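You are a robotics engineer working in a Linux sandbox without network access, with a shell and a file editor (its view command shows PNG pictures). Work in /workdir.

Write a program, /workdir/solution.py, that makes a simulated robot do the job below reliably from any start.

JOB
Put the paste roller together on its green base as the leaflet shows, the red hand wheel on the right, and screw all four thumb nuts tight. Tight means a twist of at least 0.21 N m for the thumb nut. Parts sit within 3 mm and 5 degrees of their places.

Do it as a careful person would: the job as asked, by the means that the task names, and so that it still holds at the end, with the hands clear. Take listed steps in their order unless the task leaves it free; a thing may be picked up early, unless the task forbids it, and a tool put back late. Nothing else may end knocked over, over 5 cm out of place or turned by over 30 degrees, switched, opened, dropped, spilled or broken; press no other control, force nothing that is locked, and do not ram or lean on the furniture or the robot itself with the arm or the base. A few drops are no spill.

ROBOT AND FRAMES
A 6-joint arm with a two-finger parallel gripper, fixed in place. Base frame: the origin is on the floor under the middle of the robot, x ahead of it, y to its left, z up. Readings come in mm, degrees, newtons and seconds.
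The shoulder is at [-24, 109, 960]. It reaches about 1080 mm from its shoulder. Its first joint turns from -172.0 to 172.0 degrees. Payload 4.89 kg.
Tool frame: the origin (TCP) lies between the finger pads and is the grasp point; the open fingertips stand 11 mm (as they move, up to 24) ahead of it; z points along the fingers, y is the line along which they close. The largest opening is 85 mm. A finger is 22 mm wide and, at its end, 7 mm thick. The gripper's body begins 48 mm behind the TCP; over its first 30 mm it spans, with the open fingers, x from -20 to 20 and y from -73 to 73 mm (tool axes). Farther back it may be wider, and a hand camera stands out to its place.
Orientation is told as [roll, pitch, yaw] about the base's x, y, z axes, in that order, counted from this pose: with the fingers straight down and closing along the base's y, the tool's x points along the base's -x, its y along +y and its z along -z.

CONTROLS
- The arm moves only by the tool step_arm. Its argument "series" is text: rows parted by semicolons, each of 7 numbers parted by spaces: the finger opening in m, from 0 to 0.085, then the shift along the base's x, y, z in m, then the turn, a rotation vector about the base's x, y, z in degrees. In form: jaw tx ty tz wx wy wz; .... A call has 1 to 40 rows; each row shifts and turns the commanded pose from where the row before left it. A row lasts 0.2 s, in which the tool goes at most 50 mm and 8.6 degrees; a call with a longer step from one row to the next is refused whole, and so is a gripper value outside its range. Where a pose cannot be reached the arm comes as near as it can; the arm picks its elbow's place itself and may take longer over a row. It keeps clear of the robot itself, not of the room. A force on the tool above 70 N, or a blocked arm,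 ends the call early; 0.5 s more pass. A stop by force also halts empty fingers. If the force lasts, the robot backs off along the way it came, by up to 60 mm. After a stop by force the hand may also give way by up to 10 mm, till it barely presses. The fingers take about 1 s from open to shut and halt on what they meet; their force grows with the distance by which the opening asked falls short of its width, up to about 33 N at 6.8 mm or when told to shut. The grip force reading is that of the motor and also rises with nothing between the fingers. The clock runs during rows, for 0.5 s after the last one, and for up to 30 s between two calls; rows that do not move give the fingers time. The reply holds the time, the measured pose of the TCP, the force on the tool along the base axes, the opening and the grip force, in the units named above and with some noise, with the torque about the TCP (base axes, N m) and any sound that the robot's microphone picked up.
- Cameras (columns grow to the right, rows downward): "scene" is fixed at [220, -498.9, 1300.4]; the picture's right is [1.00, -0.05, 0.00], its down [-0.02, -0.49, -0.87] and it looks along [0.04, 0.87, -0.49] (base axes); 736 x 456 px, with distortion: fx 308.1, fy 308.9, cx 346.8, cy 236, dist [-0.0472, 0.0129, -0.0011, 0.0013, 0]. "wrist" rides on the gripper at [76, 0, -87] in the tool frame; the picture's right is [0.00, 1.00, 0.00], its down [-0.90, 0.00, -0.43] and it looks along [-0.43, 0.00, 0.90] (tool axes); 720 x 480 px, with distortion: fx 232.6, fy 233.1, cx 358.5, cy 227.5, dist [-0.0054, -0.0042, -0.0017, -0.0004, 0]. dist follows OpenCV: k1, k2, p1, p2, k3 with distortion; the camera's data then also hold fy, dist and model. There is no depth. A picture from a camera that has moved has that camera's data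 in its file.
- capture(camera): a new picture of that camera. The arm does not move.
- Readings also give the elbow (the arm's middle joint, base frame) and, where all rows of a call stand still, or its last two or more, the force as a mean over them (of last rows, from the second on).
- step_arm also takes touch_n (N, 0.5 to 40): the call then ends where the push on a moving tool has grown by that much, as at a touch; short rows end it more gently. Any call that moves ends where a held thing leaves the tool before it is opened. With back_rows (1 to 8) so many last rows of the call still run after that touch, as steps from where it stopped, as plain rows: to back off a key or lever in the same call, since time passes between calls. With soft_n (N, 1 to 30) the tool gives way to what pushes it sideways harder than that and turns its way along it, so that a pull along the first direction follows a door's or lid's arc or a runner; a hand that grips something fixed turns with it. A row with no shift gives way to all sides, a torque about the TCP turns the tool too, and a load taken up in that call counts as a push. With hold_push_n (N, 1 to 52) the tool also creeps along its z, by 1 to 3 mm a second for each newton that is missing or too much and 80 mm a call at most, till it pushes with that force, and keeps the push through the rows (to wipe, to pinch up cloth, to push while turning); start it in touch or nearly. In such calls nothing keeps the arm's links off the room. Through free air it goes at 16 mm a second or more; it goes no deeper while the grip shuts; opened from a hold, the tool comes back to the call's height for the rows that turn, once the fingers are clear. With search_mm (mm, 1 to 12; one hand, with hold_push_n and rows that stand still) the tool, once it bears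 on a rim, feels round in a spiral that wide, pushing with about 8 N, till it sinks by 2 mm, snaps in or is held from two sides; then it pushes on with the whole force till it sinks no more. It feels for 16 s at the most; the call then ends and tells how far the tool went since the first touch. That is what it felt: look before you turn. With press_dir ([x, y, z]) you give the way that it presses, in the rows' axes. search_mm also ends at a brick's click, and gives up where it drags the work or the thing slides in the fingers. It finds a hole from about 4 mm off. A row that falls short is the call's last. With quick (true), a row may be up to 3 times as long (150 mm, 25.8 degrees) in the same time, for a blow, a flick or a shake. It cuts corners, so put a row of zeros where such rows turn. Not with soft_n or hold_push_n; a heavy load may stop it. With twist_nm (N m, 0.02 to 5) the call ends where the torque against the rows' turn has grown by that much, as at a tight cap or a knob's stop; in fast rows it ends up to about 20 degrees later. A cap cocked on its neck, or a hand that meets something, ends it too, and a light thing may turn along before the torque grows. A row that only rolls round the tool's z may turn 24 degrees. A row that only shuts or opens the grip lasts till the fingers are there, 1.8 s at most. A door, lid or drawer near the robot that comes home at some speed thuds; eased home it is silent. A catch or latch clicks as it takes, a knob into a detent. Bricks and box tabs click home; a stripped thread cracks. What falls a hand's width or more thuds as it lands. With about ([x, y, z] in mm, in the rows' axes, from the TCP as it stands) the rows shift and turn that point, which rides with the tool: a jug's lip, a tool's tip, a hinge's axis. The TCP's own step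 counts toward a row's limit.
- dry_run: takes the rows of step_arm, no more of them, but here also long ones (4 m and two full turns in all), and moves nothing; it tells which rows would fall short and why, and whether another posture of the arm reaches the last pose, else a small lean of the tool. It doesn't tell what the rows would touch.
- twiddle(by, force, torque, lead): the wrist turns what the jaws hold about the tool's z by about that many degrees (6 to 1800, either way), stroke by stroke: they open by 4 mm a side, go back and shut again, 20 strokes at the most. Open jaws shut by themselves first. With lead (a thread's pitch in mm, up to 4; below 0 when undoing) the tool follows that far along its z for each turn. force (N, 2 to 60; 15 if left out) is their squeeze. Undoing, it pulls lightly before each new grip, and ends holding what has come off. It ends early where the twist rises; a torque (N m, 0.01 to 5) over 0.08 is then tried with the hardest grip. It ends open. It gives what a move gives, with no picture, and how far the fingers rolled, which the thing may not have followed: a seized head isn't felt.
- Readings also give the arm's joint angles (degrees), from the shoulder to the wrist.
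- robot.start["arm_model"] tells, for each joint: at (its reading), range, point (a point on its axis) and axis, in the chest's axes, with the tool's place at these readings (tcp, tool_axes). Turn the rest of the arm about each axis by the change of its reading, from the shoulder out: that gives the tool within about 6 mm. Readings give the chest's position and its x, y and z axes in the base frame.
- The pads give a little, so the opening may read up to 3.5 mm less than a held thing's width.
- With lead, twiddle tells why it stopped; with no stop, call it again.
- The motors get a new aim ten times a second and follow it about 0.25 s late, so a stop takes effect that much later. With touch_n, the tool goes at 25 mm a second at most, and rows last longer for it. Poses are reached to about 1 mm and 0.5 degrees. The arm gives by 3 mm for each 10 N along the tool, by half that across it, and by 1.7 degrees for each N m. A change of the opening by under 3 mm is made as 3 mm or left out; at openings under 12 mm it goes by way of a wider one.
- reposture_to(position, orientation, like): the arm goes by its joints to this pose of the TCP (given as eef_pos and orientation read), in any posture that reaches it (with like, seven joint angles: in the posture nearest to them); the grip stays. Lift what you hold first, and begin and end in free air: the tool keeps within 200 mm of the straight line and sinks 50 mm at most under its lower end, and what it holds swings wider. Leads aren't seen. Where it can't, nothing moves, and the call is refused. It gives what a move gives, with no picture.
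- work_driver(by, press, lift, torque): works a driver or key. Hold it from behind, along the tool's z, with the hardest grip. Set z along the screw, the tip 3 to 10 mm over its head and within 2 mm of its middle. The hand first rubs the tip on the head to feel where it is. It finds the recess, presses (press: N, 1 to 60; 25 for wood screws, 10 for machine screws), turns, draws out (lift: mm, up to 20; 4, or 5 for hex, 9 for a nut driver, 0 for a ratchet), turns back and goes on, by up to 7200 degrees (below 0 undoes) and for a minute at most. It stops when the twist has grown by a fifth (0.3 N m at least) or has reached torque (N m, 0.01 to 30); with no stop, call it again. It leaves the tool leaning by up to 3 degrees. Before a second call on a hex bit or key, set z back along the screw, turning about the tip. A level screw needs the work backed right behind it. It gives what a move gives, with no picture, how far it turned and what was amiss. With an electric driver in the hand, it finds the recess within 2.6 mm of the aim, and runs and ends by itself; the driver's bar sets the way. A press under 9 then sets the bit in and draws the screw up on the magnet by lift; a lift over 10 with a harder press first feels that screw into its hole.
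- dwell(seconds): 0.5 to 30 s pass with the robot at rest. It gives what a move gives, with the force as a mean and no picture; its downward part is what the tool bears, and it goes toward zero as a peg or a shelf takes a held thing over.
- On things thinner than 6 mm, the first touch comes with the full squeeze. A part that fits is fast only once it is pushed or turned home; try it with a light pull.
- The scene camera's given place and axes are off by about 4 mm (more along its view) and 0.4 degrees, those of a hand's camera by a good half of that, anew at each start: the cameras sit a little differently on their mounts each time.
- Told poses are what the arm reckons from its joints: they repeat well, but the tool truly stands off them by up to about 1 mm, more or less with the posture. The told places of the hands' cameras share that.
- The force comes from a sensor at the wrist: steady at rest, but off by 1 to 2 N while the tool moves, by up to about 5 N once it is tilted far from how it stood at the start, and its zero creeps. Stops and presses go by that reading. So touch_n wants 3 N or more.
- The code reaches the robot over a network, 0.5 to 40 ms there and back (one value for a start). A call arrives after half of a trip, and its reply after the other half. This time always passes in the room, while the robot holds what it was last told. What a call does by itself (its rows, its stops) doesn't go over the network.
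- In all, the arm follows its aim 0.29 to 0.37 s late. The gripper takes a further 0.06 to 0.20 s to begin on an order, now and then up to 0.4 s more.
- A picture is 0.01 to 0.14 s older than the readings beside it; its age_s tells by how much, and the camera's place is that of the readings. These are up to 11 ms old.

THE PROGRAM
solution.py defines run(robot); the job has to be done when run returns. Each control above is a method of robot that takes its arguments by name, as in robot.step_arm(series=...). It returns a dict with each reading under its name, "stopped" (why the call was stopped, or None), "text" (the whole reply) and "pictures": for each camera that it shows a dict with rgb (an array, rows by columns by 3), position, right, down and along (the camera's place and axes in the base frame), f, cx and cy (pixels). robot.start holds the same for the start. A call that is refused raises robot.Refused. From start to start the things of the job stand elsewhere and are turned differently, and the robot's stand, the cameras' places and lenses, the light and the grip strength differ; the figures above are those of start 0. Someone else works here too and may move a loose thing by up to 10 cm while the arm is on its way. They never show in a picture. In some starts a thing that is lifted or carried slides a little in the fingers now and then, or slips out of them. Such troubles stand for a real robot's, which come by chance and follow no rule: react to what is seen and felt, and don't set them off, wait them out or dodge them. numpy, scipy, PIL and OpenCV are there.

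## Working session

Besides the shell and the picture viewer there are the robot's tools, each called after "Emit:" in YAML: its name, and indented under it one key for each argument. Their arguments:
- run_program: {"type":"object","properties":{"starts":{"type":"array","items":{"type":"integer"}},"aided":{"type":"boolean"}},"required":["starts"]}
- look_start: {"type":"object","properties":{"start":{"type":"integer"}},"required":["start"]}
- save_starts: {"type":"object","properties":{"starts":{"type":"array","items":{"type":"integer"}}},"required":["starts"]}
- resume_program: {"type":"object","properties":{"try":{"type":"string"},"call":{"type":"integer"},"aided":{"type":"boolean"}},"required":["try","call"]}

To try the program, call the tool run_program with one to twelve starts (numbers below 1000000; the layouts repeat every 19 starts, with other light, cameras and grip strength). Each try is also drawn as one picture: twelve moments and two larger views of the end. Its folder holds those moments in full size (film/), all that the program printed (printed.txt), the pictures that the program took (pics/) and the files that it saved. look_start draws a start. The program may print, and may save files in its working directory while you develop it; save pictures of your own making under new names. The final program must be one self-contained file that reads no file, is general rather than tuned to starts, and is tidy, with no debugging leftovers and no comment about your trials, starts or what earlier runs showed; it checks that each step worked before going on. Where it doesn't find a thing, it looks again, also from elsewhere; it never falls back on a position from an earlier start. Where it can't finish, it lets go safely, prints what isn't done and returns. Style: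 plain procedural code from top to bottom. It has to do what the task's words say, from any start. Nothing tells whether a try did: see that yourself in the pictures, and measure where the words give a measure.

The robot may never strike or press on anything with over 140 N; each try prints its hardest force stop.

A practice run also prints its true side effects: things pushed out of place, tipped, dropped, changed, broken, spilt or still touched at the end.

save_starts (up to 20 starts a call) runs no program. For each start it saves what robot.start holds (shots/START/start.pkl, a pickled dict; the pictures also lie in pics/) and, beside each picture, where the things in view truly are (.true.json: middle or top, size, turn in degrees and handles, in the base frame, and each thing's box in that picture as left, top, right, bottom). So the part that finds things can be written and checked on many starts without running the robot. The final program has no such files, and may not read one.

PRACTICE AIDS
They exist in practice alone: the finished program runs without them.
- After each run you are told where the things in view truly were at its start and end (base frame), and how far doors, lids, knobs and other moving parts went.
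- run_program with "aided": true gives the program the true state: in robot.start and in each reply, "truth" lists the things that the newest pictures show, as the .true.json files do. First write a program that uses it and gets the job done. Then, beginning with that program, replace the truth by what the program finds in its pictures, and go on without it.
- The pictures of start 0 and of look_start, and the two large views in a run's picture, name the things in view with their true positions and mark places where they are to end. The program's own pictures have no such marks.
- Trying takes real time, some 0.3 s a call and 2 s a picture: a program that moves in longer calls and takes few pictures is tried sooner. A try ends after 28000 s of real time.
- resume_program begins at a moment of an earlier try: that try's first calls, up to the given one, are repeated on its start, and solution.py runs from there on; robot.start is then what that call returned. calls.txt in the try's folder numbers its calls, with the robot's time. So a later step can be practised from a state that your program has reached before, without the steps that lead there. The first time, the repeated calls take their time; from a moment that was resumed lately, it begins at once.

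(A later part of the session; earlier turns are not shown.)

```bash
cd /workdir && cat src/a_geom.py src/b_see.py
```

```text
"""Assembles the paste roller. Lengths are in mm, angles in degrees, poses are 4 x 4 matrices.

The "hand" frame sits at the TCP: z points up the fingers, y is the closing line, the camera is at -x.
A "thing" is a dict with a kind (a key of SHAPES) and a pose.
"""
import itertools

import cv2
import numpy as np
from scipy.ndimage import binary_fill_holes
from scipy.optimize import least_squares
from scipy.spatial.transform import Rotation

S = {}  # the robot and all that is known about the bench


# ---------------------------------------------------------------- poses

def pose(x=0.0, y=0.0, z=0.0, yaw=0.0, pitch=0.0, roll=0.0):
    T = np.eye(4)
    T[:3, :3] = Rotation.from_euler('ZYX', [yaw, pitch, roll], degrees=True).as_matrix()
    T[:3, 3] = x, y, z
    return T


def nudge(q):
    """The pose for a shift q[:3] and a rotation vector q[3:6]."""
    T = np.eye(4)
    T[:3, :3] = cv2.Rodrigues(np.radians(np.array(q[3:6], float)))[0]
    T[:3, 3] = q[:3]
    return T


def inv(T):
    return np.linalg.inv(T)


def apply(T, points):
    return np.asarray(points, float) @ T[:3, :3].T + T[:3, 3]


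def angles(T):
    """Yaw, pitch and roll of a pose."""
    return np.degrees([np.arctan2(T[1, 0], T[0, 0]), np.arcsin(np.clip(-T[2, 0], -1, 1)),
                       np.arctan2(T[2, 1], T[2, 2])])


def rotvec(R):
    return Rotation.from_matrix(R[:3, :3]).as_rotvec(degrees=True)


def raised(T, dz):
    return nudge([0, 0, dz, 0, 0, 0]) @ T


def wrap(angle, period=360.0):
    return (angle + period / 2) % period - period / 2


def unit(v):
    return v / (np.linalg.norm(v, axis=-1, keepdims=True) + 1e-12)


def swing(a, b):
    """The rotation vector that takes one direction to another."""
    axis = np.cross(a, b)
    return unit(axis) * np.degrees(np.arctan2(np.linalg.norm(axis), np.dot(a, b)))


def apart(A, B):
    return np.linalg.norm(A[:3, 3] - B[:3, 3])


# ---------------------------------------------------------------- shapes of the parts

def prism(outline, lo, hi, axis=2, smooth=False):
    """A convex solid: an anticlockwise outline drawn out along an axis, as face planes and edges."""
    order = [(k - axis + 2) % 3 for k in range(3)]
    a = np.array(outline, float)
    b = np.roll(a, -1, 0)
    side = np.c_[unit(np.c_[b[:, 1] - a[:, 1], a[:, 0] - b[:, 0]]), np.zeros(len(a))][:, order]
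    up = np.eye(3)[axis]
    low, high = (np.c_[a, np.full(len(a), h)][:, order] for h in (lo, hi))
    edges = []
    for k in range(len(a)):
        after = (k + 1) % len(a)
        edges += [(low[k], low[after], -up, side[k], False), (high[k], high[after], up, side[k], False),
                  (low[k], high[k], side[k - 1], side[k], smooth)]
    corners = np.vstack([low, high])
    middle = corners.mean(0)
    return {'normals': np.vstack([side, up, -up]), 'limits': np.r_[(side * low).sum(1), hi, -lo], 'edges': edges,
            'corners': corners, 'middle': middle, 'radius': np.linalg.norm(corners - middle, axis=1).max()}


def box(x0, x1, y0, y1, z0, z1):
    (x0, x1), (y0, y1) = sorted((x0, x1)), sorted((y0, y1))
    return prism([(x0, y0), (x1, y0), (x1, y1), (x0, y1)], z0, z1)


def ring(u, v, radius, sides):
    turn = np.arange(sides) * 2 * np.pi / sides
    return np.c_[u + radius * np.cos(turn), v + radius * np.sin(turn)]


def rod(u, v, radius, lo, hi, axis=2):
    return prism(ring(u, v, radius, 32 if radius > 10 else 16), min(lo, hi), max(lo, hi), axis, True)


def outside(solid, points):
    """About how far the points lie outside a solid; below zero inside it."""
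    return (points @ solid['normals'].T - solid['limits']).max(-1)


def shape(solids, bores=(), spacing=3.0, lowest=-99.0):
    """A part's solids, with points on its edges and its bores' rims; those above `lowest` show best when it is upright."""
    rows = []
    for solid in solids:
        for a, b, n1, n2, smooth in solid['edges']:
            length = np.linalg.norm(b - a)
            count = max(1, int(length / spacing))
            rows += [np.r_[a + (b - a) * (k + 0.5) / count, (b - a) / length, n1, n2, smooth] for k in range(count)]
    rows = np.array(rows)
    for solid, sign in itertools.product(solids, (0.1, -0.1)):
        rows = rows[outside(solid, rows[:, :3] + sign * (rows[:, 6:9] - rows[:, 9:12])) > -1e-6]
    rows = list(rows)
    for x, y, z, radius, up in bores:
        rows += [np.r_[x + radius * c, y + radius * s, z, -s, c, 0, 0, 0, up, 0, 0, up, 0] for c, s in ring(0, 0, 1, 16)]
    rows = np.array(rows)
    return {'solids': solids, 'points': rows[:, :3], 'along': rows[:, 3:6], 'n1': rows[:, 6:9], 'n2': rows[:, 9:12],
            'smooth': rows[:, 12] > 0, 'upper': rows[:, 2] > lowest,
            'corners': np.vstack([solid['corners'] for solid in solids])}


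SIDES = (-1, 1)
CORNERS = list(itertools.product(SIDES, SIDES))
AXLE = [rod(0, 0, 6, -107.6, 107.6, 0)] + [rod(0, 0, 8.5, 78 * s, 82.6 * s, 0) for s in SIDES]
SHAPES = {
    'base': shape([box(-124.8, 124.8, -89.4, 64.7, 0, 15.5)]
                  + [rod(95 * a, 38 * b, 3.9, 15.5, 128.5) for a, b in CORNERS]
                  + [rod(55 * s, -76.6, 5.8, 15.5, 45) for s in SIDES], spacing=4, lowest=13),
    'trough': shape([box(-65, 65, 26.3 * s, 29 * s, 0, 28) for s in SIDES]
                    + [box(62.3 * s, 65 * s, -29, 29, 0, 28) for s in SIDES] + [box(-65, 65, -29, 29, 0, 3)], lowest=27),
    'cheek': shape([box(-6.6, 6.6, -11, 11, 0, 30)] + [box(22.4 * s, 29.6 * s, -11, 11, 0, 35.5) for s in SIDES]
                   + [box(a * s, b * s, -11, 11, 0, 82) for s in SIDES for a, b in ((6.6, 22.4), (29.6, 52))],
                   [(38 * s, 0, 82, 4.8, 1) for s in SIDES], lowest=10),
    'feed plate': shape([box(-83, 83, 22, 28, 0, 6), box(-104, 104, 22, 28, 6, 24), box(-75, 75, -28, 28, 24, 27),
                         box(-75, 75, -28, -24, 0, 24)], lowest=23.5),
    'scraper': shape([box(-83, 83, -3, 3, 0, 6), box(-104, 104, -3, 3, 6, 24)]),
    'drum': shape([rod(0, 0, 27.5, 115, 125, 0), rod(0, 0, 22, -55, 55, 0), rod(0, 0, 6, 107.6, 115, 0)] + AXLE),
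    'block': shape([box(-11.7, 11.7, -6, 6, 0, 25)] + [box(11.7 * s, 15 * s, -12, 12, 4, 21) for s in SIDES],
                   spacing=1.5, lowest=6),
    'roller': shape([rod(0, 0, 15, -55, 55, 0)] + AXLE),
    'bridge': shape([box(-52, 52, -11, 11, 0, 12)], [(38 * s, 0, 12, 4.8, 1) for s in SIDES], lowest=11.5),
    'nut': shape([prism(ring(0, 0, 14.2, 10), 3, 15.3), rod(0, 0, 8, 0, 3)], [(0, 0, 15.3, 4.2, 1), (0, 0, 0, 4.2, -1)],
                 spacing=2, lowest=14.5),
    'open pads': shape([box(-11, 10.8, 42.6 * s, 49.2 * s, -10.1, 27.4) for s in SIDES], spacing=1.5),
    'rack': shape([box(58 * s, 68 * s, -70, 100, -32, 2) for s in SIDES]),
    'carton': shape([box(-25, 25, -47, 47, 0, 131.5), box(-34, 34, -63, 63, 0, 27), box(-50, 50, -74, 74, 0, 14)],
                    lowest=130),
    'leaflet': shape([prism(np.add([(0, 0), (10, 0), (25, 26), (15, 26)], (15 * k, 26 * k)), -210, 210, 0)
                      for k in range(10)], spacing=8),
}
COLOURS = {  # bounds of log(red / green), of log(blue / green) and of log(green / white)
    'green': (-0.8, -0.12, -0.4, 0.08, -9, 9), 'blue': (-0.8, -0.06, 0.22, 1.2, -9, 9),
    'brass': (-0.05, 0.36, -2.0, -0.42, -9, 9), 'orange': (0.56, 1.1, -0.8, -0.15, -9, 9),
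    'red': (0.6, 2.0, -0.2, 0.3, -9, 9), 'grey': (-0.1, 0.13, -0.2, 0.12, -9, 9),
    'black': (-0.1, 0.15, -0.2, 0.12, -9, -0.35), 'tan': (0.0, 0.22, -0.8, -0.3, -9, 9),
}
LOOKS = {  # the colours of a thing's first solid and of the rest, the height of a telling section, and its symmetry
    'base': (['green'], 13, 360), 'trough': (['grey'], 27, 180), 'cheek': (['green'], 81, 180),
    'feed plate': (['grey'], 26, 360), 'scraper': (['blue'], 22, 180), 'drum': (['red', 'grey'], 0, 360),
    'block': (['brass'], 20, 180), 'roller': (['orange', 'grey'], 10, 180), 'bridge': (['grey'], 11, 180),
    'nut': (['black', 'brass'], 14, 36), 'carton': (['tan'], 129, 180), 'leaflet': (['grey'], 1, 360),
}
MIRRORING = {'drum': 0.8}  # the share of its edges that such a part shows at best
ON_TABLE = (9, 9, 0.6, 0.01, 0.01, 15)  # how far a guess at a resting thing's pose may be off
IN_HAND = (3, 0.2, 3, 0.1, 3, 0.2)  # the same for a part between the fingers
TIGHT = 0.21  # N m
TRAVEL_HEIGHT, CARRY_HEIGHT = 150, 38  # above the table, of the empty hand and of a part
STRAY = 130  # how far outside the area in which the parts were laid out one may get to
PITCH, RUN_DOWN = 1.25, 7  # the studs' thread, and how far a nut goes down it
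STEPS = (  # the leaflet's order: the part, its seat on the base, and how far above the seat it begins to engage
    [('trough', pose(0, 0, 16), 6)] + [('cheek', pose(95 * s, 0, 16, 90), 113) for s in SIDES]
    + [('feed plate', pose(0, -51, 45), 53), ('scraper', pose(0, 26, 45), 53), ('drum', pose(0, 0, 52), 55)]
    + [('block', pose(95 * s, 0, 58), 40) for s in SIDES] + [('roller', pose(0, 0, 89), 18)]
    + [('bridge', pose(95 * s, 0, 98, 90), 31) for s in SIDES]
    + [('nut', pose(95 * a, 38 * b, 110 + RUN_DOWN), 12) for a, b in CORNERS])
GRIPS = {  # a part's width, the heights on it for the fingertips, and how far off its middle it may be taken
    'trough': (58, (8, 17), 30), 'cheek': (22, (54, 64), 15), 'feed plate': (56, (9, 17), 50),
    'scraper': (6, (7, 18), 60), 'drum': (44, (-9,), 30), 'block': (30, (13,), 0), 'roller': (30, (-11,), 30),
    'bridge': (22, (2.5,), 12), 'nut': (27, (3,), 0),
}
LET_GO = {'drum': 34, 'block': 12}  # the fingers may find no room nearer than this to the seat
EITHER_WAY_UP = ('block', 'bridge')
FALLEN = {  # the pitch and roll at which a part may lie on the table, other than as it is laid out
    'trough': [(0, 90), (0, 180), (90, 0)], 'cheek': [(0, 90), (0, 180), (90, 0)], 'block': [(0, 90), (90, 0)],
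    'feed plate': [(0, 90), (0, -90), (0, 180)], 'scraper': [(0, 90), (0, 180), (90, 0)], 'drum': [(-1.8, 0)],
    'roller': [(0, 0)], 'bridge': [(0, 90), (90, 0)], 'nut': [(0, 90), (0, 180)],
}


# ---------------------------------------------------------------- pictures and edge fitting

def hand_solids(jaw):
    """Solids round the body, the fingers at this opening and, last, the camera and the wrist, in the hand frame."""
    y, z = jaw / 2, -tip_depth(jaw)
    solids = [box(-13, 13, -23, 23, 50, 70), box(-30, 30, -36, 36, 62, 100), box(-38, 38, -38, 38, 100, 185),
              box(28, 53, -22, 22, 80, 118)]
    inner = [(y + 1, z + 39), (y + 14, z + 39), (y + 14, z + 49), (20, 81), (7, 73)]
    outer = [(y + 14, z + 41), (y + 29, z + 45), (y + 33, z + 51), (61 + y / 5, 72 + y / 2), (48, 72 + y / 2)]
    for s in SIDES:
        solids += [box(-11, 11, y * s, (y + 7) * s, z, z + 40), box(-8, 8, y * s, (y + 13) * s, z + 6, z + 40),
                   prism(np.multiply(inner, [s, 1])[::s], -19.5, 19.5, 0), prism(np.multiply(outer, [s, 1])[::s], -14, 14, 0)]
    return solids + [box(-100, -64, -15, 15, 80, 113), rod(0, 0, 62, 185, 305)]


def tip_depth(jaw):
    """How far the fingertips stand below the TCP at this opening."""
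    return np.sqrt(57.15 ** 2 - (jaw / 2 - 5) ** 2) - 32.6


def make_view(picture, hand, jaw):
    K = np.array([[picture['f'], 0, picture['cx']], [0, picture.get('fy', picture['f']), picture['cy']], [0, 0, 1]])
    size = picture['rgb'].shape[1::-1]
    maps = cv2.initUndistortRectifyMap(K, np.array(picture.get('dist', [0] * 5), float), None, K, size, cv2.CV_32FC1)
    rgb = cv2.remap(np.asarray(picture['rgb'], np.float32), *maps, cv2.INTER_CUBIC, borderMode=cv2.BORDER_REPLICATE)
    return {'rgb': np.maximum(cv2.GaussianBlur(rgb, (0, 0), 0.6), 0), 'K': K, 'size': np.array(size), 'hand': hand,
            'fingers': hand_solids(jaw)[:-2]}


def camera(view):
    return view['hand'] @ S['mount']


def project(view, points):
    C = camera(view)
    local = (points - C[:3, 3]) @ C[:3, :3]
    return local[..., :2] / np.maximum(local[..., 2:], 1e-3) * np.diag(view['K'])[:2] + view['K'][:2, 2]


def sample(image, pixels):
    flat = np.ascontiguousarray(pixels, np.float32).reshape(len(pixels), -1, 2)
    values = cv2.remap(image, flat, None, cv2.INTER_LINEAR, borderMode=cv2.BORDER_REPLICATE)
    return values.reshape(pixels.shape[:-1] + image.shape[2:])


def hidden(solids, T, eye, points, grow):
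    """Which points have one of the solids, grown by a margin, between themselves and the eye."""
    eye, points = apply(inv(T), eye), apply(inv(T), points)
    rays, blocked = points - eye, np.zeros(len(points), bool)
    ways = unit(rays)
    for solid in solids:
        to_solid = solid['middle'] - eye
        near = np.flatnonzero(to_solid @ to_solid - (ways @ to_solid) ** 2 < (solid['radius'] + 2 * abs(grow)) ** 2)
        if len(near):
            slope = rays[near] @ solid['normals'].T + 1e-9
            t = (solid['limits'] + grow - solid['normals'] @ eye) / slope
            blocked[near] |= np.where(slope < 0, t, 0).max(1, initial=0) < np.where(slope > 0, t, 1).min(1, initial=1)
    return blocked


def in_sight(view, points, others):
    """Which points show in the view, past the gripper and the other things."""
    pixels, eye = project(view, points), camera(view)[:3, 3]
    seen = ((pixels > 6) & (pixels < view['size'] - 7)).all(1)
    seen[seen] = ~hidden(view['fingers'], view['hand'], eye, points[seen], 1.0)
    for other in others:
        seen[seen] = ~hidden(SHAPES[other['kind']]['solids'], other['pose'], eye, points[seen], 0.8)
    return seen


def visible_edges(view, kind, T, others):
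    """Indices of a part's edge points that the view shows."""
    part, eye = SHAPES[kind], camera(view)[:3, 3]
    to_eye = apply(inv(T), eye) - part['points']
    front1, front2 = (to_eye * part['n1']).sum(1) > 0, (to_eye * part['n2']).sum(1) > 0
    end_on = abs((unit(to_eye) * part['along']).sum(1)) > 0.97
    facing = np.where(part['smooth'], front1 != front2, front1 | front2)
    index = np.flatnonzero(facing & ~end_on & (part['upper'] | (T[2, 2] < 0.97) | ('all edges' in view)))
    points = apply(T, (part['points'] + 0.05 * (part['n1'] + part['n2']))[index])
    return index[in_sight(view, points, others) & ~hidden(part['solids'], T, eye, points, -0.01)]


def edge_pixels(view, kind, T, index):
    """Where edge points fall in the picture, with the directions along and across the edges."""
    part = SHAPES[kind]
    pixels = project(view, apply(T, part['points'][index]))
    along = unit(project(view, apply(T, part['points'][index] + 0.5 * part['along'][index])) - pixels)
    return pixels, along, along[:, ::-1] * [1, -1]


def find_edges(view, kind, T, index, reach):
    """For each edge point the picture's edge within `reach` pixels: its plane through the camera and a weight."""
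    pixels, along, across = edge_pixels(view, kind, T, index)
    steps = np.arange(-reach - 1, reach + 1.1, 0.5)
    grid = (pixels[:, None, None] + steps[None, :, None, None] * across[:, None, None]
            + np.arange(-1.5, 2)[None, None, :, None] * along[:, None, None])
    profile = sample(view['rgb'], grid).mean(2)
    slope = np.linalg.norm(profile[:, 2:] - profile[:, :-2], axis=2)
    before, middle, after = slope[:, :-2], slope[:, 1:-1], slope[:, 2:]
    merit = ((middle >= before) & (middle >= after)) * np.sqrt(middle) * np.exp(-(steps[2:-2] / reach) ** 2)
    rows, best = np.arange(len(index)), merit.argmax(1)
    a, b, c = before[rows, best], middle[rows, best], after[rows, best]
    offset = steps[2:-2][best] + np.clip(0.25 * (a - c) / (a - 2 * b + c - 1e-6), -0.5, 0.5)
    weight = np.clip(b / (1.5 + 0.03 * profile.mean((1, 2))) - 0.6, 0, 1) * (merit[rows, best] > 0)
    line = np.c_[across, -(across * pixels).sum(1) - offset]
    return line @ view['K'], weight


def edge_errors(in_camera, points, planes):
    """Distances in pixels of edge points from the edges found for them."""
    local = apply(in_camera, points)
    return (local * planes).sum(1) / local[:, 2]


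def fit(group, views, slack, others=(), reaches=(4, 2.5, 1.5), frame=None):
    """Fits a rigid group of things to the edges in the views.

    `slack` tells how far it may be off along and about the axes of `frame` (level axes at the first thing if None).
    Returns the first thing's new pose, the share of the edges that agree with it, and their number.
    """
    frame = pose(*group[0]['pose'][:3, 3]) if frame is None else frame
    q, stiffness = np.zeros(6), 1 / np.array(slack, float) ** 2
    shown = [(view, thing['kind'], inv(frame) @ thing['pose'],
              visible_edges(view, thing['kind'], thing['pose'], [o for o in [*group, *others] if o is not thing]))
             for view in views for thing in group]
    shown = [entry for entry in shown if len(entry[3]) > 3]
    if not shown:
        return group[0]['pose'], 0.0, 0
    for reach in reaches:
        found = [(inv(camera(view)), apply(T, SHAPES[kind]['points'][index]),
                  *find_edges(view, kind, frame @ nudge(q) @ T, index, reach)) for view, kind, T, index in shown]
        for _ in range(4):
            H, g, agree = np.diag(stiffness), stiffness * q, []
            for to_camera, points, planes, weight in found:
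                A = to_camera @ frame @ nudge(q)
                error = edge_errors(A, points, planes)
                pull = planes @ A[:3, :3] / apply(A, points)[:, 2:]
                J = np.c_[pull, np.radians(np.cross(points, pull))]
                w = 10 / np.sqrt(len(error)) * weight / (1 + (3 * error / reach) ** 2)
                H, g = H + J.T @ (J * w[:, None]), g + J.T @ (w * error)
                agree.append(weight * (abs(error) < 0.8))
            q = q - np.linalg.solve(H, g)
    agree = np.concatenate(agree)
    return frame @ nudge(q) @ inv(frame) @ group[0]['pose'], agree.mean() / MIRRORING.get(group[0]['kind'], 1), len(agree)


def best_fit(thing, starts, views, slack, frame=None):
    """The best of the fits of a thing that begin at these poses; of equal ones, the first."""
    fits = [fit([{**thing, 'pose': T}], views, slack, besides(thing), reaches, frame)
            for T in starts for reaches in ((6, 4, 2.5, 1.5), (2.5, 1.5))]
    return max(fits, key=lambda result: result[1] - 0.005 * apart(result[0], starts[0]))
```

```bash
cd /workdir && cat src/c_find.py src/d_move.py
```

```text
# ---------------------------------------------------------------- finding things

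def tint(rgb):
    """Colours in the terms of COLOURS."""
    return np.log((rgb + 4) / S['white']) @ np.array([[1, 0, 0], [-1, -1, 1], [0, 1, 0]], np.float32)


def balance_white(view):
    """Takes the camera's white from the bright, nearly grey pixels of a view."""
    S['white'] = 1
    pixels = view['rgb'].reshape(-1, 3)
    pixels = pixels[(pixels[:, 1] > np.median(pixels[:, 1])) & (pixels.max(1) < 245)]
    for width in (0.3, 0.15, 0.08):
        S['white'] = np.median(pixels[abs(tint(pixels)[:, :2]).max(1) < width], 0) + 4


def likeness(rgb, names):
    """From 0 to 1: how well colours suit one of these names."""
    tints = tint(rgb)
    inside = [np.minimum(tints - COLOURS[name][::2], COLOURS[name][1::2] - tints).min(-1) for name in names]
    return np.clip(0.5 + np.max(inside, 0) / 0.08, 0, 1)


def colour_map(views, names, grid):
    """The likeness at a grid of places, as a mean over the views that show them."""
    points = grid.reshape(-1, 3)
    total, weights = np.zeros(len(points)), np.full(len(points), 1e-7)
    for view in views:
        weight = in_sight(view, points, ()) / ((points - camera(view)[:3, 3]) ** 2).sum(1)
        total += weight * likeness(sample(view['rgb'], project(view, grid)), names).ravel()
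        weights += weight
    return (total / weights).reshape(grid.shape[:2]).astype(np.float32)


def level_grid(x, y, z, half, cell):
    steps = np.arange(-int(half / cell), int(half / cell) + 1) * cell
    return np.stack(np.broadcast_arrays(x + steps[:, None], y + steps[None, :], z), -1)


def guesses(views, kind, rest, around, half, count):
    """Poses, as (contrast, pose), at which a thing's cross-section stands out by its colour.

    `rest` is the thing's pose when it rests unturned at the origin of the table top.
    """
    corners = apply(rest, SHAPES[kind]['corners'])
    radius = np.hypot(corners[:, 0], corners[:, 1]).max()
    level = min(rest[2, 3] + LOOKS[kind][1], corners[:, 2].max() - 1) if rest[2, 2] > 0.9 else corners[:, 2].max() - 4
    cell, step = (2.0 if radius < 130 else 4.0), np.clip(300 / radius, 3, 12)
    period = LOOKS[kind][2] if abs(rest[2, 2]) > 0.9 else 360
    grid = level_grid(*around[:2], S['table'] + level, half + radius + 12, cell)
    within = (abs(grid[..., :2] - around[:2]).max(-1) < half) & (on_map(S['bench'], grid) > -STRAY)
    colours = colour_map(views, LOOKS[kind][0][:1 if kind == 'roller' else 2], grid)
    patch, peaks = level_grid(0, 0, level, radius + 12, cell), []
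    for yaw in np.arange(0, period - 1, step):
        local = apply(inv(pose(yaw=yaw) @ rest), patch)
        gap = np.min([outside(solid, local) for solid in SHAPES[kind]['solids']
                      if apply(rest, solid['corners'])[:, 2].max() > level], 0)
        body = binary_fill_holes(gap < 0)
        rim = (gap > 2) & (gap < 9) & ~body
        contrast = cv2.filter2D(colours, -1, body / body.sum() - rim / rim.sum(), borderType=cv2.BORDER_CONSTANT)
        tops = (contrast >= cv2.dilate(contrast, np.ones((9, 9)))) & (contrast > 0.15) & within
        peaks += [(contrast[i, j], *grid[i, j, :2], yaw) for i, j in np.argwhere(tops)]
    kept = []
    for peak in sorted(peaks, reverse=True):
        if len(kept) < count and all(np.hypot(peak[1] - x, peak[2] - y) > radius / 2
                                     or abs(wrap(peak[3] - yaw, period)) > period / 5 for _, x, y, yaw in kept):
            kept.append(peak)
    return [(contrast, pose(x, y, S['table'], yaw) @ rest) for contrast, x, y, yaw in kept]


def overlap(a, b):
    """Whether two things would take up the same room."""
    middles = [apply(inv(two['pose']) @ one['pose'], [solid['middle'] for solid in SHAPES[one['kind']]['solids']])
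               for one, two in ((a, b), (b, a))]
    return any(outside(solid, points).min() < 3 for points, thing in zip(middles, (b, a))
               for solid in SHAPES[thing['kind']]['solids'])


def nearest(views, T):
    return sorted(views, key=lambda view: apart(camera(view), T))[:6]


def detect(views, kind, rests, around, half, others, count=1):
    """Up to `count` things of a kind within `half` mm of a place, found by colour and confirmed by their edges."""
    fits = []
    for rest in rests:
        for contrast, T in guesses(views, kind, rest, around, half, 3 + 5 * count):
            T, share, edges = fit([{'kind': kind, 'pose': T}], nearest(views, T), ON_TABLE, others, (6, 4, 2.5, 1.5))
            if share > 0.4 and edges > 30:
                fits.append({'kind': kind, 'pose': T, 'score': share * np.sqrt(contrast)})
    found = []
    for thing in sorted(fits, key=lambda thing: -thing['score']):
        if len(found) < count and thing['score'] > 0.2 and not any(overlap(thing, other) for other in found + others):
            found.append(thing)
    return found


def credit(views, kind, T, slack):
    """Fits a guess at a part's pose. Returns how well its edges and colours bear it out, and the fitted pose."""
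    part, names, views = SHAPES[kind], LOOKS[kind][0], nearest(views, T)
    others = [other for other in S['things'] if other['kind'] in ('base', 'leaflet') or apart(other['pose'], T) < 220]
    T, share, edges = fit([{'kind': kind, 'pose': T}], views, slack, others, (6, 4, 2.5, 1.5),
                          pose(*apply(T, middle_of(kind))))
    inner = apply(T, part['points'] - 1.4 * (part['n1'] + part['n2']))[::max(1, len(part['points']) // 100)]
    amiss = (inner[:, 2] < S['table'] - 1) | (on_map(S['bench'], inner.mean(0)) < -STRAY)
    for other in others:
        local = apply(inv(other['pose']), inner)
        for solid in SHAPES[other['kind']]['solids'] * (other['kind'] != 'rack'):
            amiss |= outside(solid, local) < -0.5
    in_first, shown = outside(part['solids'][0], apply(inv(T), inner)) < 0, []
    for view in views:
        eye, rgb = camera(view)[:3, 3], sample(view['rgb'], project(view, inner))
        first = hidden(part['solids'][:1], T, eye, inner, 0) & ~(in_first & hidden(part['solids'][1:], T, eye, inner, 0))
        shown += list(np.where(first, likeness(rgb, names[:1]), likeness(rgb, names[-1:]))[in_sight(view, inner, others)])
    colour = sum(shown) / (len(shown) + 0.1 * len(inner) * len(views))
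    return share * edges / (edges + 15) * np.sqrt(colour) * max(0, 1 - 3 * amiss.mean()), T


def hunt(views, kind, seeds):
    """The best (credit, pose) for a part that may lie anyhow, by trying changes to the best poses so far."""
    random, centre = np.random.default_rng(0), pose(*middle_of(kind))
    size = np.ptp(SHAPES[kind]['corners'], axis=0)
    spread = np.r_[8, 8, 8, np.minimum(30, 1000 / np.maximum(np.roll(size, 1), np.roll(size, 2)))]
    pool = []
    for scale in (1, 1, 1, 0.7, 0.7, 0.4, 0.4, 0):
        ranked = sorted(pool + [credit(views, kind, T, (6,) * 6) for T in seeds], key=lambda entry: -entry[0])
        pool = []
        for score, T in ranked:
            if len(pool) < 6 and all(apart(T @ centre, other @ centre) > 6 for _, other in pool):
                pool.append((score, T))
        seeds = [T @ centre @ nudge(random.normal(size=6) * spread * scale) @ inv(centre)
                 for (_, T), count in zip(pool, (16, 10, 6, 6, 4, 4)) for _ in range(count)]
    return max(pool, key=lambda entry: entry[0], default=(0, None))


def best_flip(views, kind, T):
    """Of a pose and its half turns about the part's axes, which all fill the same box, the one that most edges bear out."""
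    centre, views = pose(*middle_of(kind)), [{**view, 'all edges': True} for view in nearest(views, T)]
    flips = [T] + [T @ centre @ nudge([0, 0, 0, *turn]) @ inv(centre) for turn in 180 * np.eye(3)]
    fits = [fit([{'kind': kind, 'pose': flip}], views, (0.5,) * 6, S['things'], (2.5, 1.5)) for flip in flips]
    log('flips', kind, np.array([edges * (share - 0.4) for _, share, edges in fits]))
    return flips[np.argmax([edges * (share - 0.4) for _, share, edges in fits])]


def pad_shift(view):
    """The shift at which the edges of the open pads show most strongly in a view taken in the hand's frame."""
    index = visible_edges(view, 'open pads', pose(), [])[::2]
    across = edge_pixels(view, 'open pads', pose(), index)[2]
    shifts = np.mgrid[-6:6:0.6, -6:6:0.6, -10:10:0.6].reshape(3, -1).T
    pixels = project(view, SHAPES['open pads']['points'][index] + shifts[:, None])
    contrast = np.linalg.norm(sample(view['rgb'], pixels + across) - sample(view['rgb'], pixels - across), axis=2)
    return shifts[np.sqrt(contrast).mean(1).argmax()]


def calibrate(views, things):
    """Refines the camera's mount, the table's height and the things' poses till views with open fingers all agree."""
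    def state(q):
        moves = [nudge([x, y, q[6], 0, 0, turn]) for x, y, turn in q[7:].reshape(-1, 3)]
        return S['mount'] @ nudge(q[:6]), [thing['pose'] @ move for thing, move in zip(things, moves)]

    def errors(q):
        mount, poses = state(q)
        return np.concatenate([weight * edge_errors(inv(hand @ mount) @ (poses + [pose()])[k], points, planes)
                               for k, hand, points, planes, weight in found] + [0.05 * q])

    pads = {**views[0], 'rgb': np.mean([view['rgb'] for view in views], 0), 'hand': pose(), 'fingers': []}
    S['mount'] = pose(*-pad_shift(pads)) @ S['mount']
    for reach in (9, 6, 4, 3, 2, 1.5):
        index = visible_edges(pads, 'open pads', pose(), [])
        found = [(-1, pose(), SHAPES['open pads']['points'][index], *find_edges(pads, 'open pads', pose(), index, 1.5))] * 3
        for view, (k, thing) in itertools.product(views, enumerate(things)):
            kind, T = thing['kind'], thing['pose']
            index = visible_edges(view, kind, T, besides(thing))[::2]
            if len(index) > 3 and apart(camera(view), T) < 380:
                found.append((k, view['hand'], SHAPES[kind]['points'][index], *find_edges(view, kind, T, index, reach)))
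        q = least_squares(errors, np.zeros(7 + 3 * len(things)), loss='cauchy', f_scale=reach / 4, max_nfev=12).x
        S['mount'], poses = state(q)
        S['table'] += q[6]
        for thing, T in zip(things, poses):
            thing['pose'] = T


def besides(*things):
    return [other for other in S['things'] if not any(other is thing for thing in things)]


def middle_of(kind):
    corners = SHAPES[kind]['corners']
    return (corners.min(0) + corners.max(0)) / 2


# ---------------------------------------------------------------- moving the arm

def spare_reach(H):
    """How much the arm could still stretch with the hand at H."""
    wrist = H[:3, 3] + 242 * H[:3, 2] - S['shoulder']
    turn = np.arctan2(wrist[1], wrist[0]) - np.arcsin(134 / np.hypot(*wrist[:2]))
    sideways = np.array([-np.sin(turn), np.cos(turn), 0])
    return 809 - np.linalg.norm(wrist - 134 * sideways - 100 * unit(np.cross(sideways, H[:3, 2])))


def turned(T, vector, about=None):
    """The pose turned by a rotation vector in the base's axes, about a point or its own origin."""
    centre = pose(*(T[:3, 3] if about is None else about))
    return centre @ nudge([0, 0, 0, *vector]) @ inv(centre) @ T


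def leaned(H):
    """The hand pose with the fingers pointing outward just so far that the arm reaches it."""
    axis = unit(np.cross(H[:3, 3] - S['shoulder'], [0, 0, 1]))
    for _ in range(50):
        if spare_reach(H) >= 0:
            break
        H = turned(H, axis)
    return H


def unfold(H):
    """A hand pose as position, lean vector and turn about the fingers, in which moves are straight lines."""
    lean = swing([0, 0, 1], H[:3, 2])
    return np.r_[H[:3, 3], lean, angles(turned(H, -lean))[0]]


def fold(q):
    return nudge(q) @ pose(yaw=q[6])


def note(reply):
    """Takes over the readings, and with them whether the part is still held."""
    S['reply'], S['width'] = reply, reply['grip_width']
    S['hand'] = pose(*reply['eef_pos'], *reply['orientation'][::-1])
    if S['held']:
        S['held']['pose'] = S['hand'] @ S['in hand']
        if abs(S['width'] - S['held width']) > 4:
            S['held'] = None


def move(*path, jaw=None, pace=40.0, still=0, **guard):
    """Takes the hand through poses, `pace` mm a row, then rests `still` rows. False if it was stopped on the way."""
    S['jaw'] = S['jaw'] if jaw is None else float(np.clip(jaw, 0, 85))
    aims, rows, spin = [S['aim']], [], 22 if guard.get('quick') else min(7, pace / 2)
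    for goal in path:
        a, b = unfold(aims[-1]), unfold(goal)
        count = int(np.ceil(max(np.linalg.norm(b[:3] - a[:3]) / pace, np.linalg.norm(b[3:] - a[3:]) / spin) - 0.01))
        aims += [fold(q) for q in np.linspace(a, b, count + 1)[1:]]
    for aim in aims[1:] + aims[-1:] * still:
        shift, turn = np.round(aim[:3, 3] - S['aim'][:3, 3], 1), np.round(rotvec(aim @ inv(S['aim'])), 2)
        S['aim'] = turned(pose(*shift) @ S['aim'], turn)  # the robot takes shifts in whole tenths of a millimetre
        rows.append(' '.join('%.4f' % value for value in (S['jaw'] / 1000, *shift / 1000, *turn)))
    for first in range(0, len(rows), 40):
        note(S['robot'].step_arm(series='; '.join(rows[first:first + 40]), **guard))
        if S['reply']['stopped']:
            S['aim'] = S['hand']
            return False
    return True


def renew_aim():
    """With the hand free and at rest: takes its measured pose for the commanded one if the two have come apart."""
    if apart(S['aim'], S['hand']) > 1.4 or np.linalg.norm(rotvec(S['aim'] @ inv(S['hand']))) > 0.8:
        S['aim'] = S['hand']


def look():
    """A view through the wrist camera; the arm has to be at rest."""
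    return make_view(S['robot'].capture(camera='wrist')['pictures']['wrist'], S['hand'], S['width'])


def hand_points(jaw):
    """Points on the surface of the hand."""
    points = []
    for solid in hand_solids(min(jaw, 85)):
        low, high = solid['corners'].min(0), solid['corners'].max(0)
        counts = np.ceil((high - low) / (5 if low[2] < 90 else 12)).astype(int) + 1
        grid = np.array(list(itertools.product(*map(np.linspace, low, high, counts))))
        points += [solid['corners'], grid[abs(outside(solid, grid) + 0.5) < 2]]
    return np.vstack(points)


def cells(points):
    """The cells of the bench's map under these points, as column and row."""
    return np.clip(np.round(points[..., :2] / 5 + [0, 160]), 0, 319).astype(np.int32)


def on_map(values, points):
    return values[cells(points)[..., 1], cells(points)[..., 0]]


def skyline(things):
    """A map of the bench with the height of the things, each widened by 15 mm."""
    heights = np.full((320, 320), S['table'], np.float32)
    solids = [apply(thing['pose'], solid['corners']) for thing in things for solid in SHAPES[thing['kind']]['solids']]
    for corners in sorted(solids, key=lambda corners: corners[:, 2].max()):
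        cv2.fillConvexPoly(heights, cv2.convexHull(cells(corners)), float(corners[:, 2].max()))
    return cv2.dilate(heights, np.ones((7, 7)))


def route(stops, pace):
    """Hand poses along straight lines over the stops, as low as the hand and what it holds clear all things."""
    line = [unfold(stops[0])]
    for stop in stops[1:]:
        way = unfold(stop) - line[-1]
        count = int(max(np.hypot(*way[:2]) / pace, np.linalg.norm(way[3:]) / 7) + 1)
        line += list(np.linspace(line[-1], line[-1] + way, count + 1)[1:])
    line, points = np.array(line), hand_points(S['jaw'] if S['held'] else 85)
    if S['held']:
        points = np.vstack([points, apply(S['in hand'], SHAPES[S['held']['kind']]['points'])])
    floor = np.maximum(skyline(besides(S['held']) + S['lost']) + (12 if S['held'] else 30),
                       S['table'] + (CARRY_HEIGHT if S['held'] else TRAVEL_HEIGHT))
    needed = []
    for q in line:
        there = apply(leaned(fold(q)), points)
        needed.append(q[2] + (on_map(floor, there) - there[:, 2]).max())
    needed[0], needed[-1] = max(needed[0], line[0, 2]), max(needed[-1], line[-1, 2])
    steps = np.arange(len(line))
    line[:, 2] = (needed - 1.7 * pace * abs(steps[:, None] - steps)).max(1)
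    return [fold(q) for q in line]


def plumb(H, z):
    """Poses from H straight up or down to the height z, leaning where the arm has to."""
    rise = z - H[2, 3]
    return [leaned(raised(H, dz)) for dz in np.linspace(0, rise, int(abs(rise) / 40) + 2)[1:]]


def travel(*stops, jaw=None):
    """Up, across over the stops and down to the last one, ending at rest; the opening changes on the way across."""
    pace, held = (20 if S['held'] else 40), S['held']
    across = route([S['aim'], *stops], pace)
    if not move(*plumb(S['aim'], across[0][2, 3]), pace=pace) or S['held'] is not held:
        return False
    renew_aim()
    path = [leaned(H) for H in across[1:]] + plumb(across[-1], stops[-1][2, 3])
    return move(*path, jaw=jaw, pace=pace, still=3) and S['held'] is held


def look_from(H):
    travel(H, jaw=85)
    if S['width'] < 83:
        move(still=3)
    return look()
```

```bash
cd /workdir && cat src/e_survey.py src/f_pick.py
```

```text
# ---------------------------------------------------------------- surveying the bench

def find_base():
    """Finds the green base from high above, then calibrates the camera on it. Returns the views, or None."""
    for y in (100, -150, 350):
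        view = look_from(pose(700, y, 1150))
        balance_white(view)
        tries = []
        for S['table'] in range(680, 820, 20):
            for contrast, T in guesses([view], 'base', pose(), np.array([800, y]), 350, 2):
                T, share, _ = fit([{'kind': 'base', 'pose': T}], [view], (20, 20, 20, 0.01, 0.01, 9), (), (6, 4, 2.5, 1.5))
                tries.append((contrast * share, T))
        score, T = max(tries, key=lambda entry: entry[0], default=(0, None))
        if score > 0.25:
            S['base'] = {'kind': 'base', 'pose': T, 'placed': True}
            S['things'], S['table'] = [S['base']], T[2, 3]
            front = T @ pose(yaw=90)
            views = [view] + [look_from(front @ pose(*place)) for place in (
                (-15, 30, 190, 90), (20, 0, 200, 0, 15), (-15, 0, 190, 0, -20), (-15, -30, 190, -90))]
            calibrate(views, S['things'])
            return views
    return None


def bench_views(shift):
    """Views that cover the bench round the base, from places that lie `shift` mm off the usual ones."""
    middle = pose(*S['base']['pose'][:3, 3] + [-shift, shift, 240 - shift / 2])
    return [look_from(middle @ pose(x, y)) for x, y in ((10, -200), (0, -380), (-170, -300), (-190, 0), (-170, 260), (0, 260))]


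def survey():
    """Finds the base, the parts and what stands near them. False if there is no base."""
    views = find_base()
    if not views:
        return False
    middle = S['base']['pose'][:3, 3]
    for shift in (0, 60):
        views += bench_views(shift)
        for kind in ('cheek', 'roller', 'drum', 'scraper', 'feed plate', 'trough', 'bridge', 'block', 'nut'):
            count = sum(step[0] == kind for step in STEPS) - len(of_kind(kind))
            S['things'] += detect(views, kind, upright(kind), middle, 450, S['things'], count)
            if kind == 'bridge':
                calibrate(views, of_kind('base', 'cheek', 'feed plate', 'bridge'))
        if len(S['things']) > len(STEPS):
            break
    outline = cv2.convexHull(cells(np.array([thing['pose'][:3, 3] for thing in S['things']])))
    S['things'] += detect(views, 'carton', [pose()], middle, 560, S['things'], 2)
    S['things'] += detect(views, 'leaflet', [pose()], middle + [100, 0, 0], 200, S['things'])
    S['bench'] = np.array([[5 * cv2.pointPolygonTest(outline, (x, y), True) for x in range(320)] for y in range(320)])
    S['bench'][skyline(of_kind('leaflet')) > S['table'] + 80] = -2 * STRAY
    for roller, drum in zip(of_kind('roller'), of_kind('drum')):
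        side = np.sign(apply(inv(roller['pose']), drum['pose'][:3, 3])[1])
        S['things'].append({'kind': 'rack', 'pose': roller['pose'] @ pose(yaw=90 - 90 * side)})
    return True


def of_kind(*kinds):
    return [thing for thing in S['things'] if thing['kind'] in kinds]


def upright(kind):
    """The poses in which a part waits the right way up, on the table or on the rack."""
    return [pose(z=z) for z in {'roller': [32], 'drum': [32], 'scraper': [10, 0]}.get(kind, [0])]


def resting(kind, turn):
    """The pose of a part that rests, turned this way, with its middle over the origin of the table top."""
    return pose(*-apply(turn, middle_of(kind))[:2], -apply(turn, SHAPES[kind]['corners'])[:, 2].min()) @ turn


def righted(kind, T):
    """Of the poses in which a part looks as it does at T, the one nearest to upright."""
    centre = pose(*middle_of(kind))
    rolls = [-angles(T)[2]] if kind in ('drum', 'roller') else [0, 180 * (kind in EITHER_WAY_UP)]
    alike = [T @ centre @ pose(yaw=yaw, roll=roll) @ inv(centre) for roll in rolls for yaw in range(0, 360, LOOKS[kind][2])]
    return max(alike, key=lambda T: T[2, 2] + 0.01 * T[2, 1])


def locate(views, kind, around, half, likely):
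    """The best (credit, pose) for a part within `half` mm of a place: on the table, on other things or as is likely."""
    rests = upright(kind) + [resting(kind, pose(pitch=pitch, roll=roll)) for pitch, roll in FALLEN[kind]]
    heights = cv2.dilate(skyline(besides(*of_kind('leaflet'))), np.ones((9, 9))) - S['table']
    plain = [T for rest in rests for _, T in guesses(views, kind, rest, around, half, 8)] + likely[:2]
    perched = [T for rest, dz in itertools.product(rests, (12, 28, 50, 72, 98, 110))
               for _, T in guesses(views, kind, raised(rest, dz), around, min(half, 260), 4)
               if on_map(heights, T[:3, 3]) > dz - 10]
    best = max((credit(views, kind, T, ON_TABLE) for T in plain), key=lambda entry: entry[0])
    free = hunt(views, kind, [best[1]] + plain + perched + likely)
    log('locate', kind, best[0], best[1][:3, 3], angles(best[1]), free[0], free[1][:3, 3], angles(free[1]))
    return free if free[0] > 1.12 * best[0] else best


def follow_moved(views, place):
    """Finds those loose parts near a place anew that the views no longer show where they were."""
    for thing in of_kind(*GRIPS):
        if not thing.get('placed') and apart(thing['pose'], place) < 220:
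            _, share, edges = fit([thing], views, ON_TABLE, besides(thing))
            if share < 0.4 and edges > 60:
                S['things'] = besides(thing)
                found = detect(views, thing['kind'], upright(thing['kind']), thing['pose'][:3, 3], 110, S['things'])
                S['things'] += [new for new in found if new['score'] > 0.45] or [thing]
                log('BAD moved', thing['kind'], share, thing['pose'][:3, 3], S['things'][-1]['pose'][:3, 3])


def views_round(place, spots):
    """Views from spots round a place, from above the height at which the lost part was last known."""
    height = max(S['table'] + 190, skyline(S['lost']).max() + 45)
    above = pose(min(place[0, 3], S['base']['pose'][0, 3] + 10), place[1, 3], height)
    return [look_from(above @ pose(*spot)) for spot in spots]


def find_again(kind, seat, entry):
    """Looks for a part: above its last pose, all round that, then over the whole bench. None if it isn't found.

    A find counts once two fresh views bear it out.
    """
    last = S['lost'][-1]['pose'] if S['lost'] else seat
    place, views = last @ pose(*middle_of(kind)), []
    for half, spots in ((160, ((0, -55, 0, 30), (0, 55, 0, -30), (-45, 0, 0, 0))),
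                        (260, ((-40, -150, 0, 0), (-120, 0, 0, 0), (-40, 150, 0, 0))), (600, None)):
        views += views_round(place, spots) if spots else bench_views(30)
        mark('locate %s' % kind)
        follow_moved(views, place)
        score, T = locate(views, kind, place[:3, 3], half, [last] + [raised(seat, dz) for dz in range(0, entry + 1, 10)])
        if score > 0.3:
            views += views_round(T @ pose(*middle_of(kind)), ((-10, -35, 0, -20), (-10, 35, 0, 20)))
            T = best_flip(views, kind, T)
            score = credit(views[-2:], kind, T, (0.3,) * 6)[0]
            log('found' if score > 0.4 else 'found not', kind, apply(T, middle_of(kind)), angles(righted(kind, T)), score)
            if score > 0.4:
                S['things'], S['lost'] = S['things'] + [{'kind': kind, 'pose': righted(kind, T)}], S['lost'][:-1]
                return S['things'][-1]
    return None


# ---------------------------------------------------------------- choosing a grasp

def room(points, things):
    """How far, up to 10 mm, points stay clear of the things and of the space under them."""
    least = 10.0
    for thing in things:
        corners = apply(thing['pose'], SHAPES[thing['kind']]['corners'])
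        near = (points < corners.max(0) + 10).all(1) & (points[:, :2] > corners.min(0)[:2] - 10).all(1)
        local = apply(inv(thing['pose']), points[near])
        for solid in SHAPES[thing['kind']]['solids'] * bool(len(local)):
            upper = solid['normals'] @ thing['pose'][2, :3] > -0.25
            least = (local @ solid['normals'][upper].T - solid['limits'][upper]).max(1).min(initial=least)
    return least


def strain(H, points, things, lean_cost=1):
    """The cost of having the hand at H: for leaning to reach it, for a twisted wrist and for tight room."""
    reached = leaned(H)
    lean, yaw = np.linalg.norm(rotvec(reached @ inv(H))), abs(unfold(H)[6])
    if yaw > 135 or H[2, 2] < 0.45:
        return np.inf
    points = apply(reached, points)
    gap = min(room(points, things), 8 * (points[:, 2].min() - S['table']))
    return lean_cost * lean + (yaw / 90) ** 2 + max(0, 7 - gap) / 4 + 2 * max(0, 3 - gap) ** 2


def opening(thing, G, width, hands):
    """The cost of taking a part with the hand at G in its frame, and the better of the openings in `hands` for it."""
    return min((strain(thing['pose'] @ G, points, besides(thing, S['held'])) + (width + 12 - jaw) / 2, jaw)
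               for jaw, points in hands.items())


def hands_for(width):
    return {jaw: hand_points(jaw) for jaw in (width + 12, width + 5)}


def grasps(kind):
    """All ways to take a part across its width, as (cost, the hand's pose in the part's frame), cheapest first."""
    width, heights, span = GRIPS[kind]
    top = SHAPES[kind]['corners'][:, 2].max() if heights[0] > 0 else 0
    ways = []
    for yaw, height, shift, pitch in itertools.product(
            range(0, 360, min(LOOKS[kind][2], 180)), heights, np.unique(np.linspace(-span, span, 2 * (span // 10) + 1)),
            range(-30, 31, 5)):
        tip = height + 11 * abs(np.sin(np.radians(pitch))) * (heights[0] > 0)
        along = shift - (top - tip) / 2 * np.tan(np.radians(pitch))
        G = pose(yaw=yaw + 90 * (kind == 'block')) @ pose(along, 0, tip, 0, pitch) @ pose(z=tip_depth(width))
        ways.append((abs(pitch) / 10 + abs(shift) / 15 + (height - heights[0]) / 8, G))
    return sorted(ways, key=lambda way: way[0])


def sweep(H, stud):
    """The hand poses, 6 degrees apart and clockwise about a stud, that join on to H and that the arm reaches."""
    def onward(step):
        poses = (turned(H, [0, 0, step * k], stud) for k in range(1, 40))
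        return list(itertools.takewhile(lambda P: spare_reach(P) >= 0 and abs(unfold(P)[6]) < 115, poses))
    return onward(6)[::-1] + [H] + onward(-6)


def choose_grasp(thing, seat, entry):
    """The best plan for taking a part and seating it: its cost, the grasp, width and opening, and the part's goal."""
    kind, best = thing['kind'], {'cost': np.inf}
    width = GRIPS[kind][0]
    hands, leaving = hands_for(width), hand_points(width + 7)
    for cost, G in grasps(kind) * bool(thing['pose'][2, 2] > 0.7):
        if cost >= best['cost']:
            break
        goal = min((seat @ pose(yaw=turn) for turn in range(0, 360, LOOKS[kind][2])),
                   key=lambda goal: abs(unfold(goal @ G)[6]) - min(0, spare_reach(raised(goal @ G, entry))))
        taking, jaw = opening(thing, G, width, hands)
        cost += taking + failures(thing['pose'] @ G)
        if cost < best['cost']:
            cost += strain(raised(goal @ G, LET_GO.get(kind, 0)), leaving, besides(thing), 0)
            cost += max(0, -spare_reach(raised(goal @ G, entry + 8)))
            cost += max(0, 19 - len(sweep(goal @ G, seat[:3, 3]))) if kind == 'nut' else 0
        if cost < best['cost']:
            best = {'cost': cost, 'thing': thing, 'grasp': G, 'width': width, 'jaw': jaw, 'goal': goal}
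    return best


def failures(H):
    """A cost for gripping at H again when that has gone wrong before."""
    return 3 * sum(apart(H, other) + np.linalg.norm(rotvec(H @ inv(other))) < 9 for other in S['bad grips'])


def turns_left(kind, up):
    """How many quarter turns between the fingers bring a part upright that lies with its own axis `up` upward."""
    if abs(up[2]) > 0.7:
        return 0 if up[2] > 0 or kind in EITHER_WAY_UP else 2
    return 1 if abs(up[0]) > 0.7 or np.ptp(SHAPES[kind]['corners'][:, 0]) < 83 else 2


def turning_grasps(kind, T):
    """Ways to take a part that lies at T and to lay it down nearer to upright or, at a cost, as it lay.

    It gets a quarter turn about the closing line or, if it stands on edge, is tipped sideways so far that it falls flat.
    Each way is (cost, the hand's pose in the part's frame, the width, the pose in which the part is let go).
    """
    axes, size = np.vstack([np.eye(3), -np.eye(3)]), np.ptp(SHAPES[kind]['corners'], axis=0)
    size[1:] = GRIPS[kind][0] if kind == 'drum' else size[1:]
    up, ways = axes[(axes @ T[2, :3]).argmax()], []
    for across, (quarter, tip) in itertools.product(axes[(axes @ up == 0) & (abs(axes) @ size < 83)],
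                                                    ((0, 45), (0, -45), (90, 0), (-90, 0), (0, 0))):
        F = pose(*middle_of(kind))
        F[:3, :3] = np.c_[np.cross(across, up), across, up]
        length, width, height = size @ abs(F[:3, :3])
        after = inv(F @ pose(pitch=quarter, roll=tip))
        left = turns_left(kind, after[2, :3])
        if ((quarter or tip) and left >= turns_left(kind, up)) or (tip and not 1.5 * width < height < 60):
            continue
        for skew, shift in itertools.product((0, -15, 15), {0, *np.multiply(SIDES, length // 100 * 15)}):
            pitch = quarter / 2 + skew
            sin, cos, sin_after = np.sin(np.radians([pitch, 90 - pitch, pitch - quarter]))
            out = max(min(length / 2 / (abs(sin) + 1e-6), height / 2 / cos) - 18, -10)
            x, z = out * sin + shift, max(out * cos, 1.2 + 11 * abs(sin) + abs(tip) / 4.5 - height / 2)
            if quarter:
                x = np.sign(quarter) * max(np.sign(quarter) * x, 1.2 + 11 * abs(sin_after) - length / 2)
            ways.append((8 * (quarter == tip) + 4 * left + abs(skew) / 15 + abs(shift) / 10,
                         F @ pose(x, 0, z, 0, pitch) @ pose(z=tip_depth(width)), width, resting(kind, after)))
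    return ways


def choose_turn(thing):
    """The best plan for taking a part that cannot be seated as it lies, so as to lay it down in a better way."""
    plans, hands = [], {}
    for cost, G, width, rest in turning_grasps(thing['kind'], thing['pose']):
        hands[width] = hands.get(width) or hands_for(width)
        taking, jaw = opening(thing, G, width, hands[width])
        cost += taking + failures(thing['pose'] @ G) + 99 * (apply(rest @ G, hands[width][jaw])[:, 2].min() < 0.5)
        plans.append({'cost': cost, 'thing': thing, 'grasp': G, 'width': width, 'jaw': jaw, 'rest': rest})
    return min(plans, key=lambda plan: plan['cost'])


def free_space(things):
    """A map of how far each place is from the things and from the edge of the working area; below zero inside them."""
    taken = ((skyline(things) > S['table'] + 1) | (S['bench'] < -20)).astype(np.uint8)
    return 5 * (cv2.distanceTransform(1 - taken, cv2.DIST_L2, 5) - cv2.distanceTransform(taken, cv2.DIST_L2, 5))


def free_place(rest):
    """The best pose on the table for the held part, lying as in `rest`: with room to let go and to take it again."""
    kind, others, points = S['held']['kind'], besides(S['held']), hand_points(S['width'] + 12)
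    space, places = free_space(others), []
    for _ in range(4):
        column, row = cv2.minMaxLoc(space)[3]
        cv2.circle(space, (column, row), 10, 0, -1)
        for yaw in range(0, 360, 30):
            P = pose(5 * column, 5 * (row - 160), S['table'], yaw) @ rest
            crowding = 10 - room(apply(P, SHAPES[kind]['points']), others)
            places.append((strain(P @ inv(S['in hand']), points, others, 5) + crowding ** 2 + apart(P, S['hand']) / 200, P))
    best = (np.inf, places[0][1])
    for cost, P in sorted(places, key=lambda place: place[0])[:16]:
        if cost < best[0]:
            again = choose_turn({**S['held'], 'pose': righted(kind, P)})['cost']
            best = min(best, (cost + again, P), key=lambda place: place[0])
    log('place', best[0], best[1][:3, 3], unfold(best[1] @ inv(S['in hand'])))
    return best[1]
```

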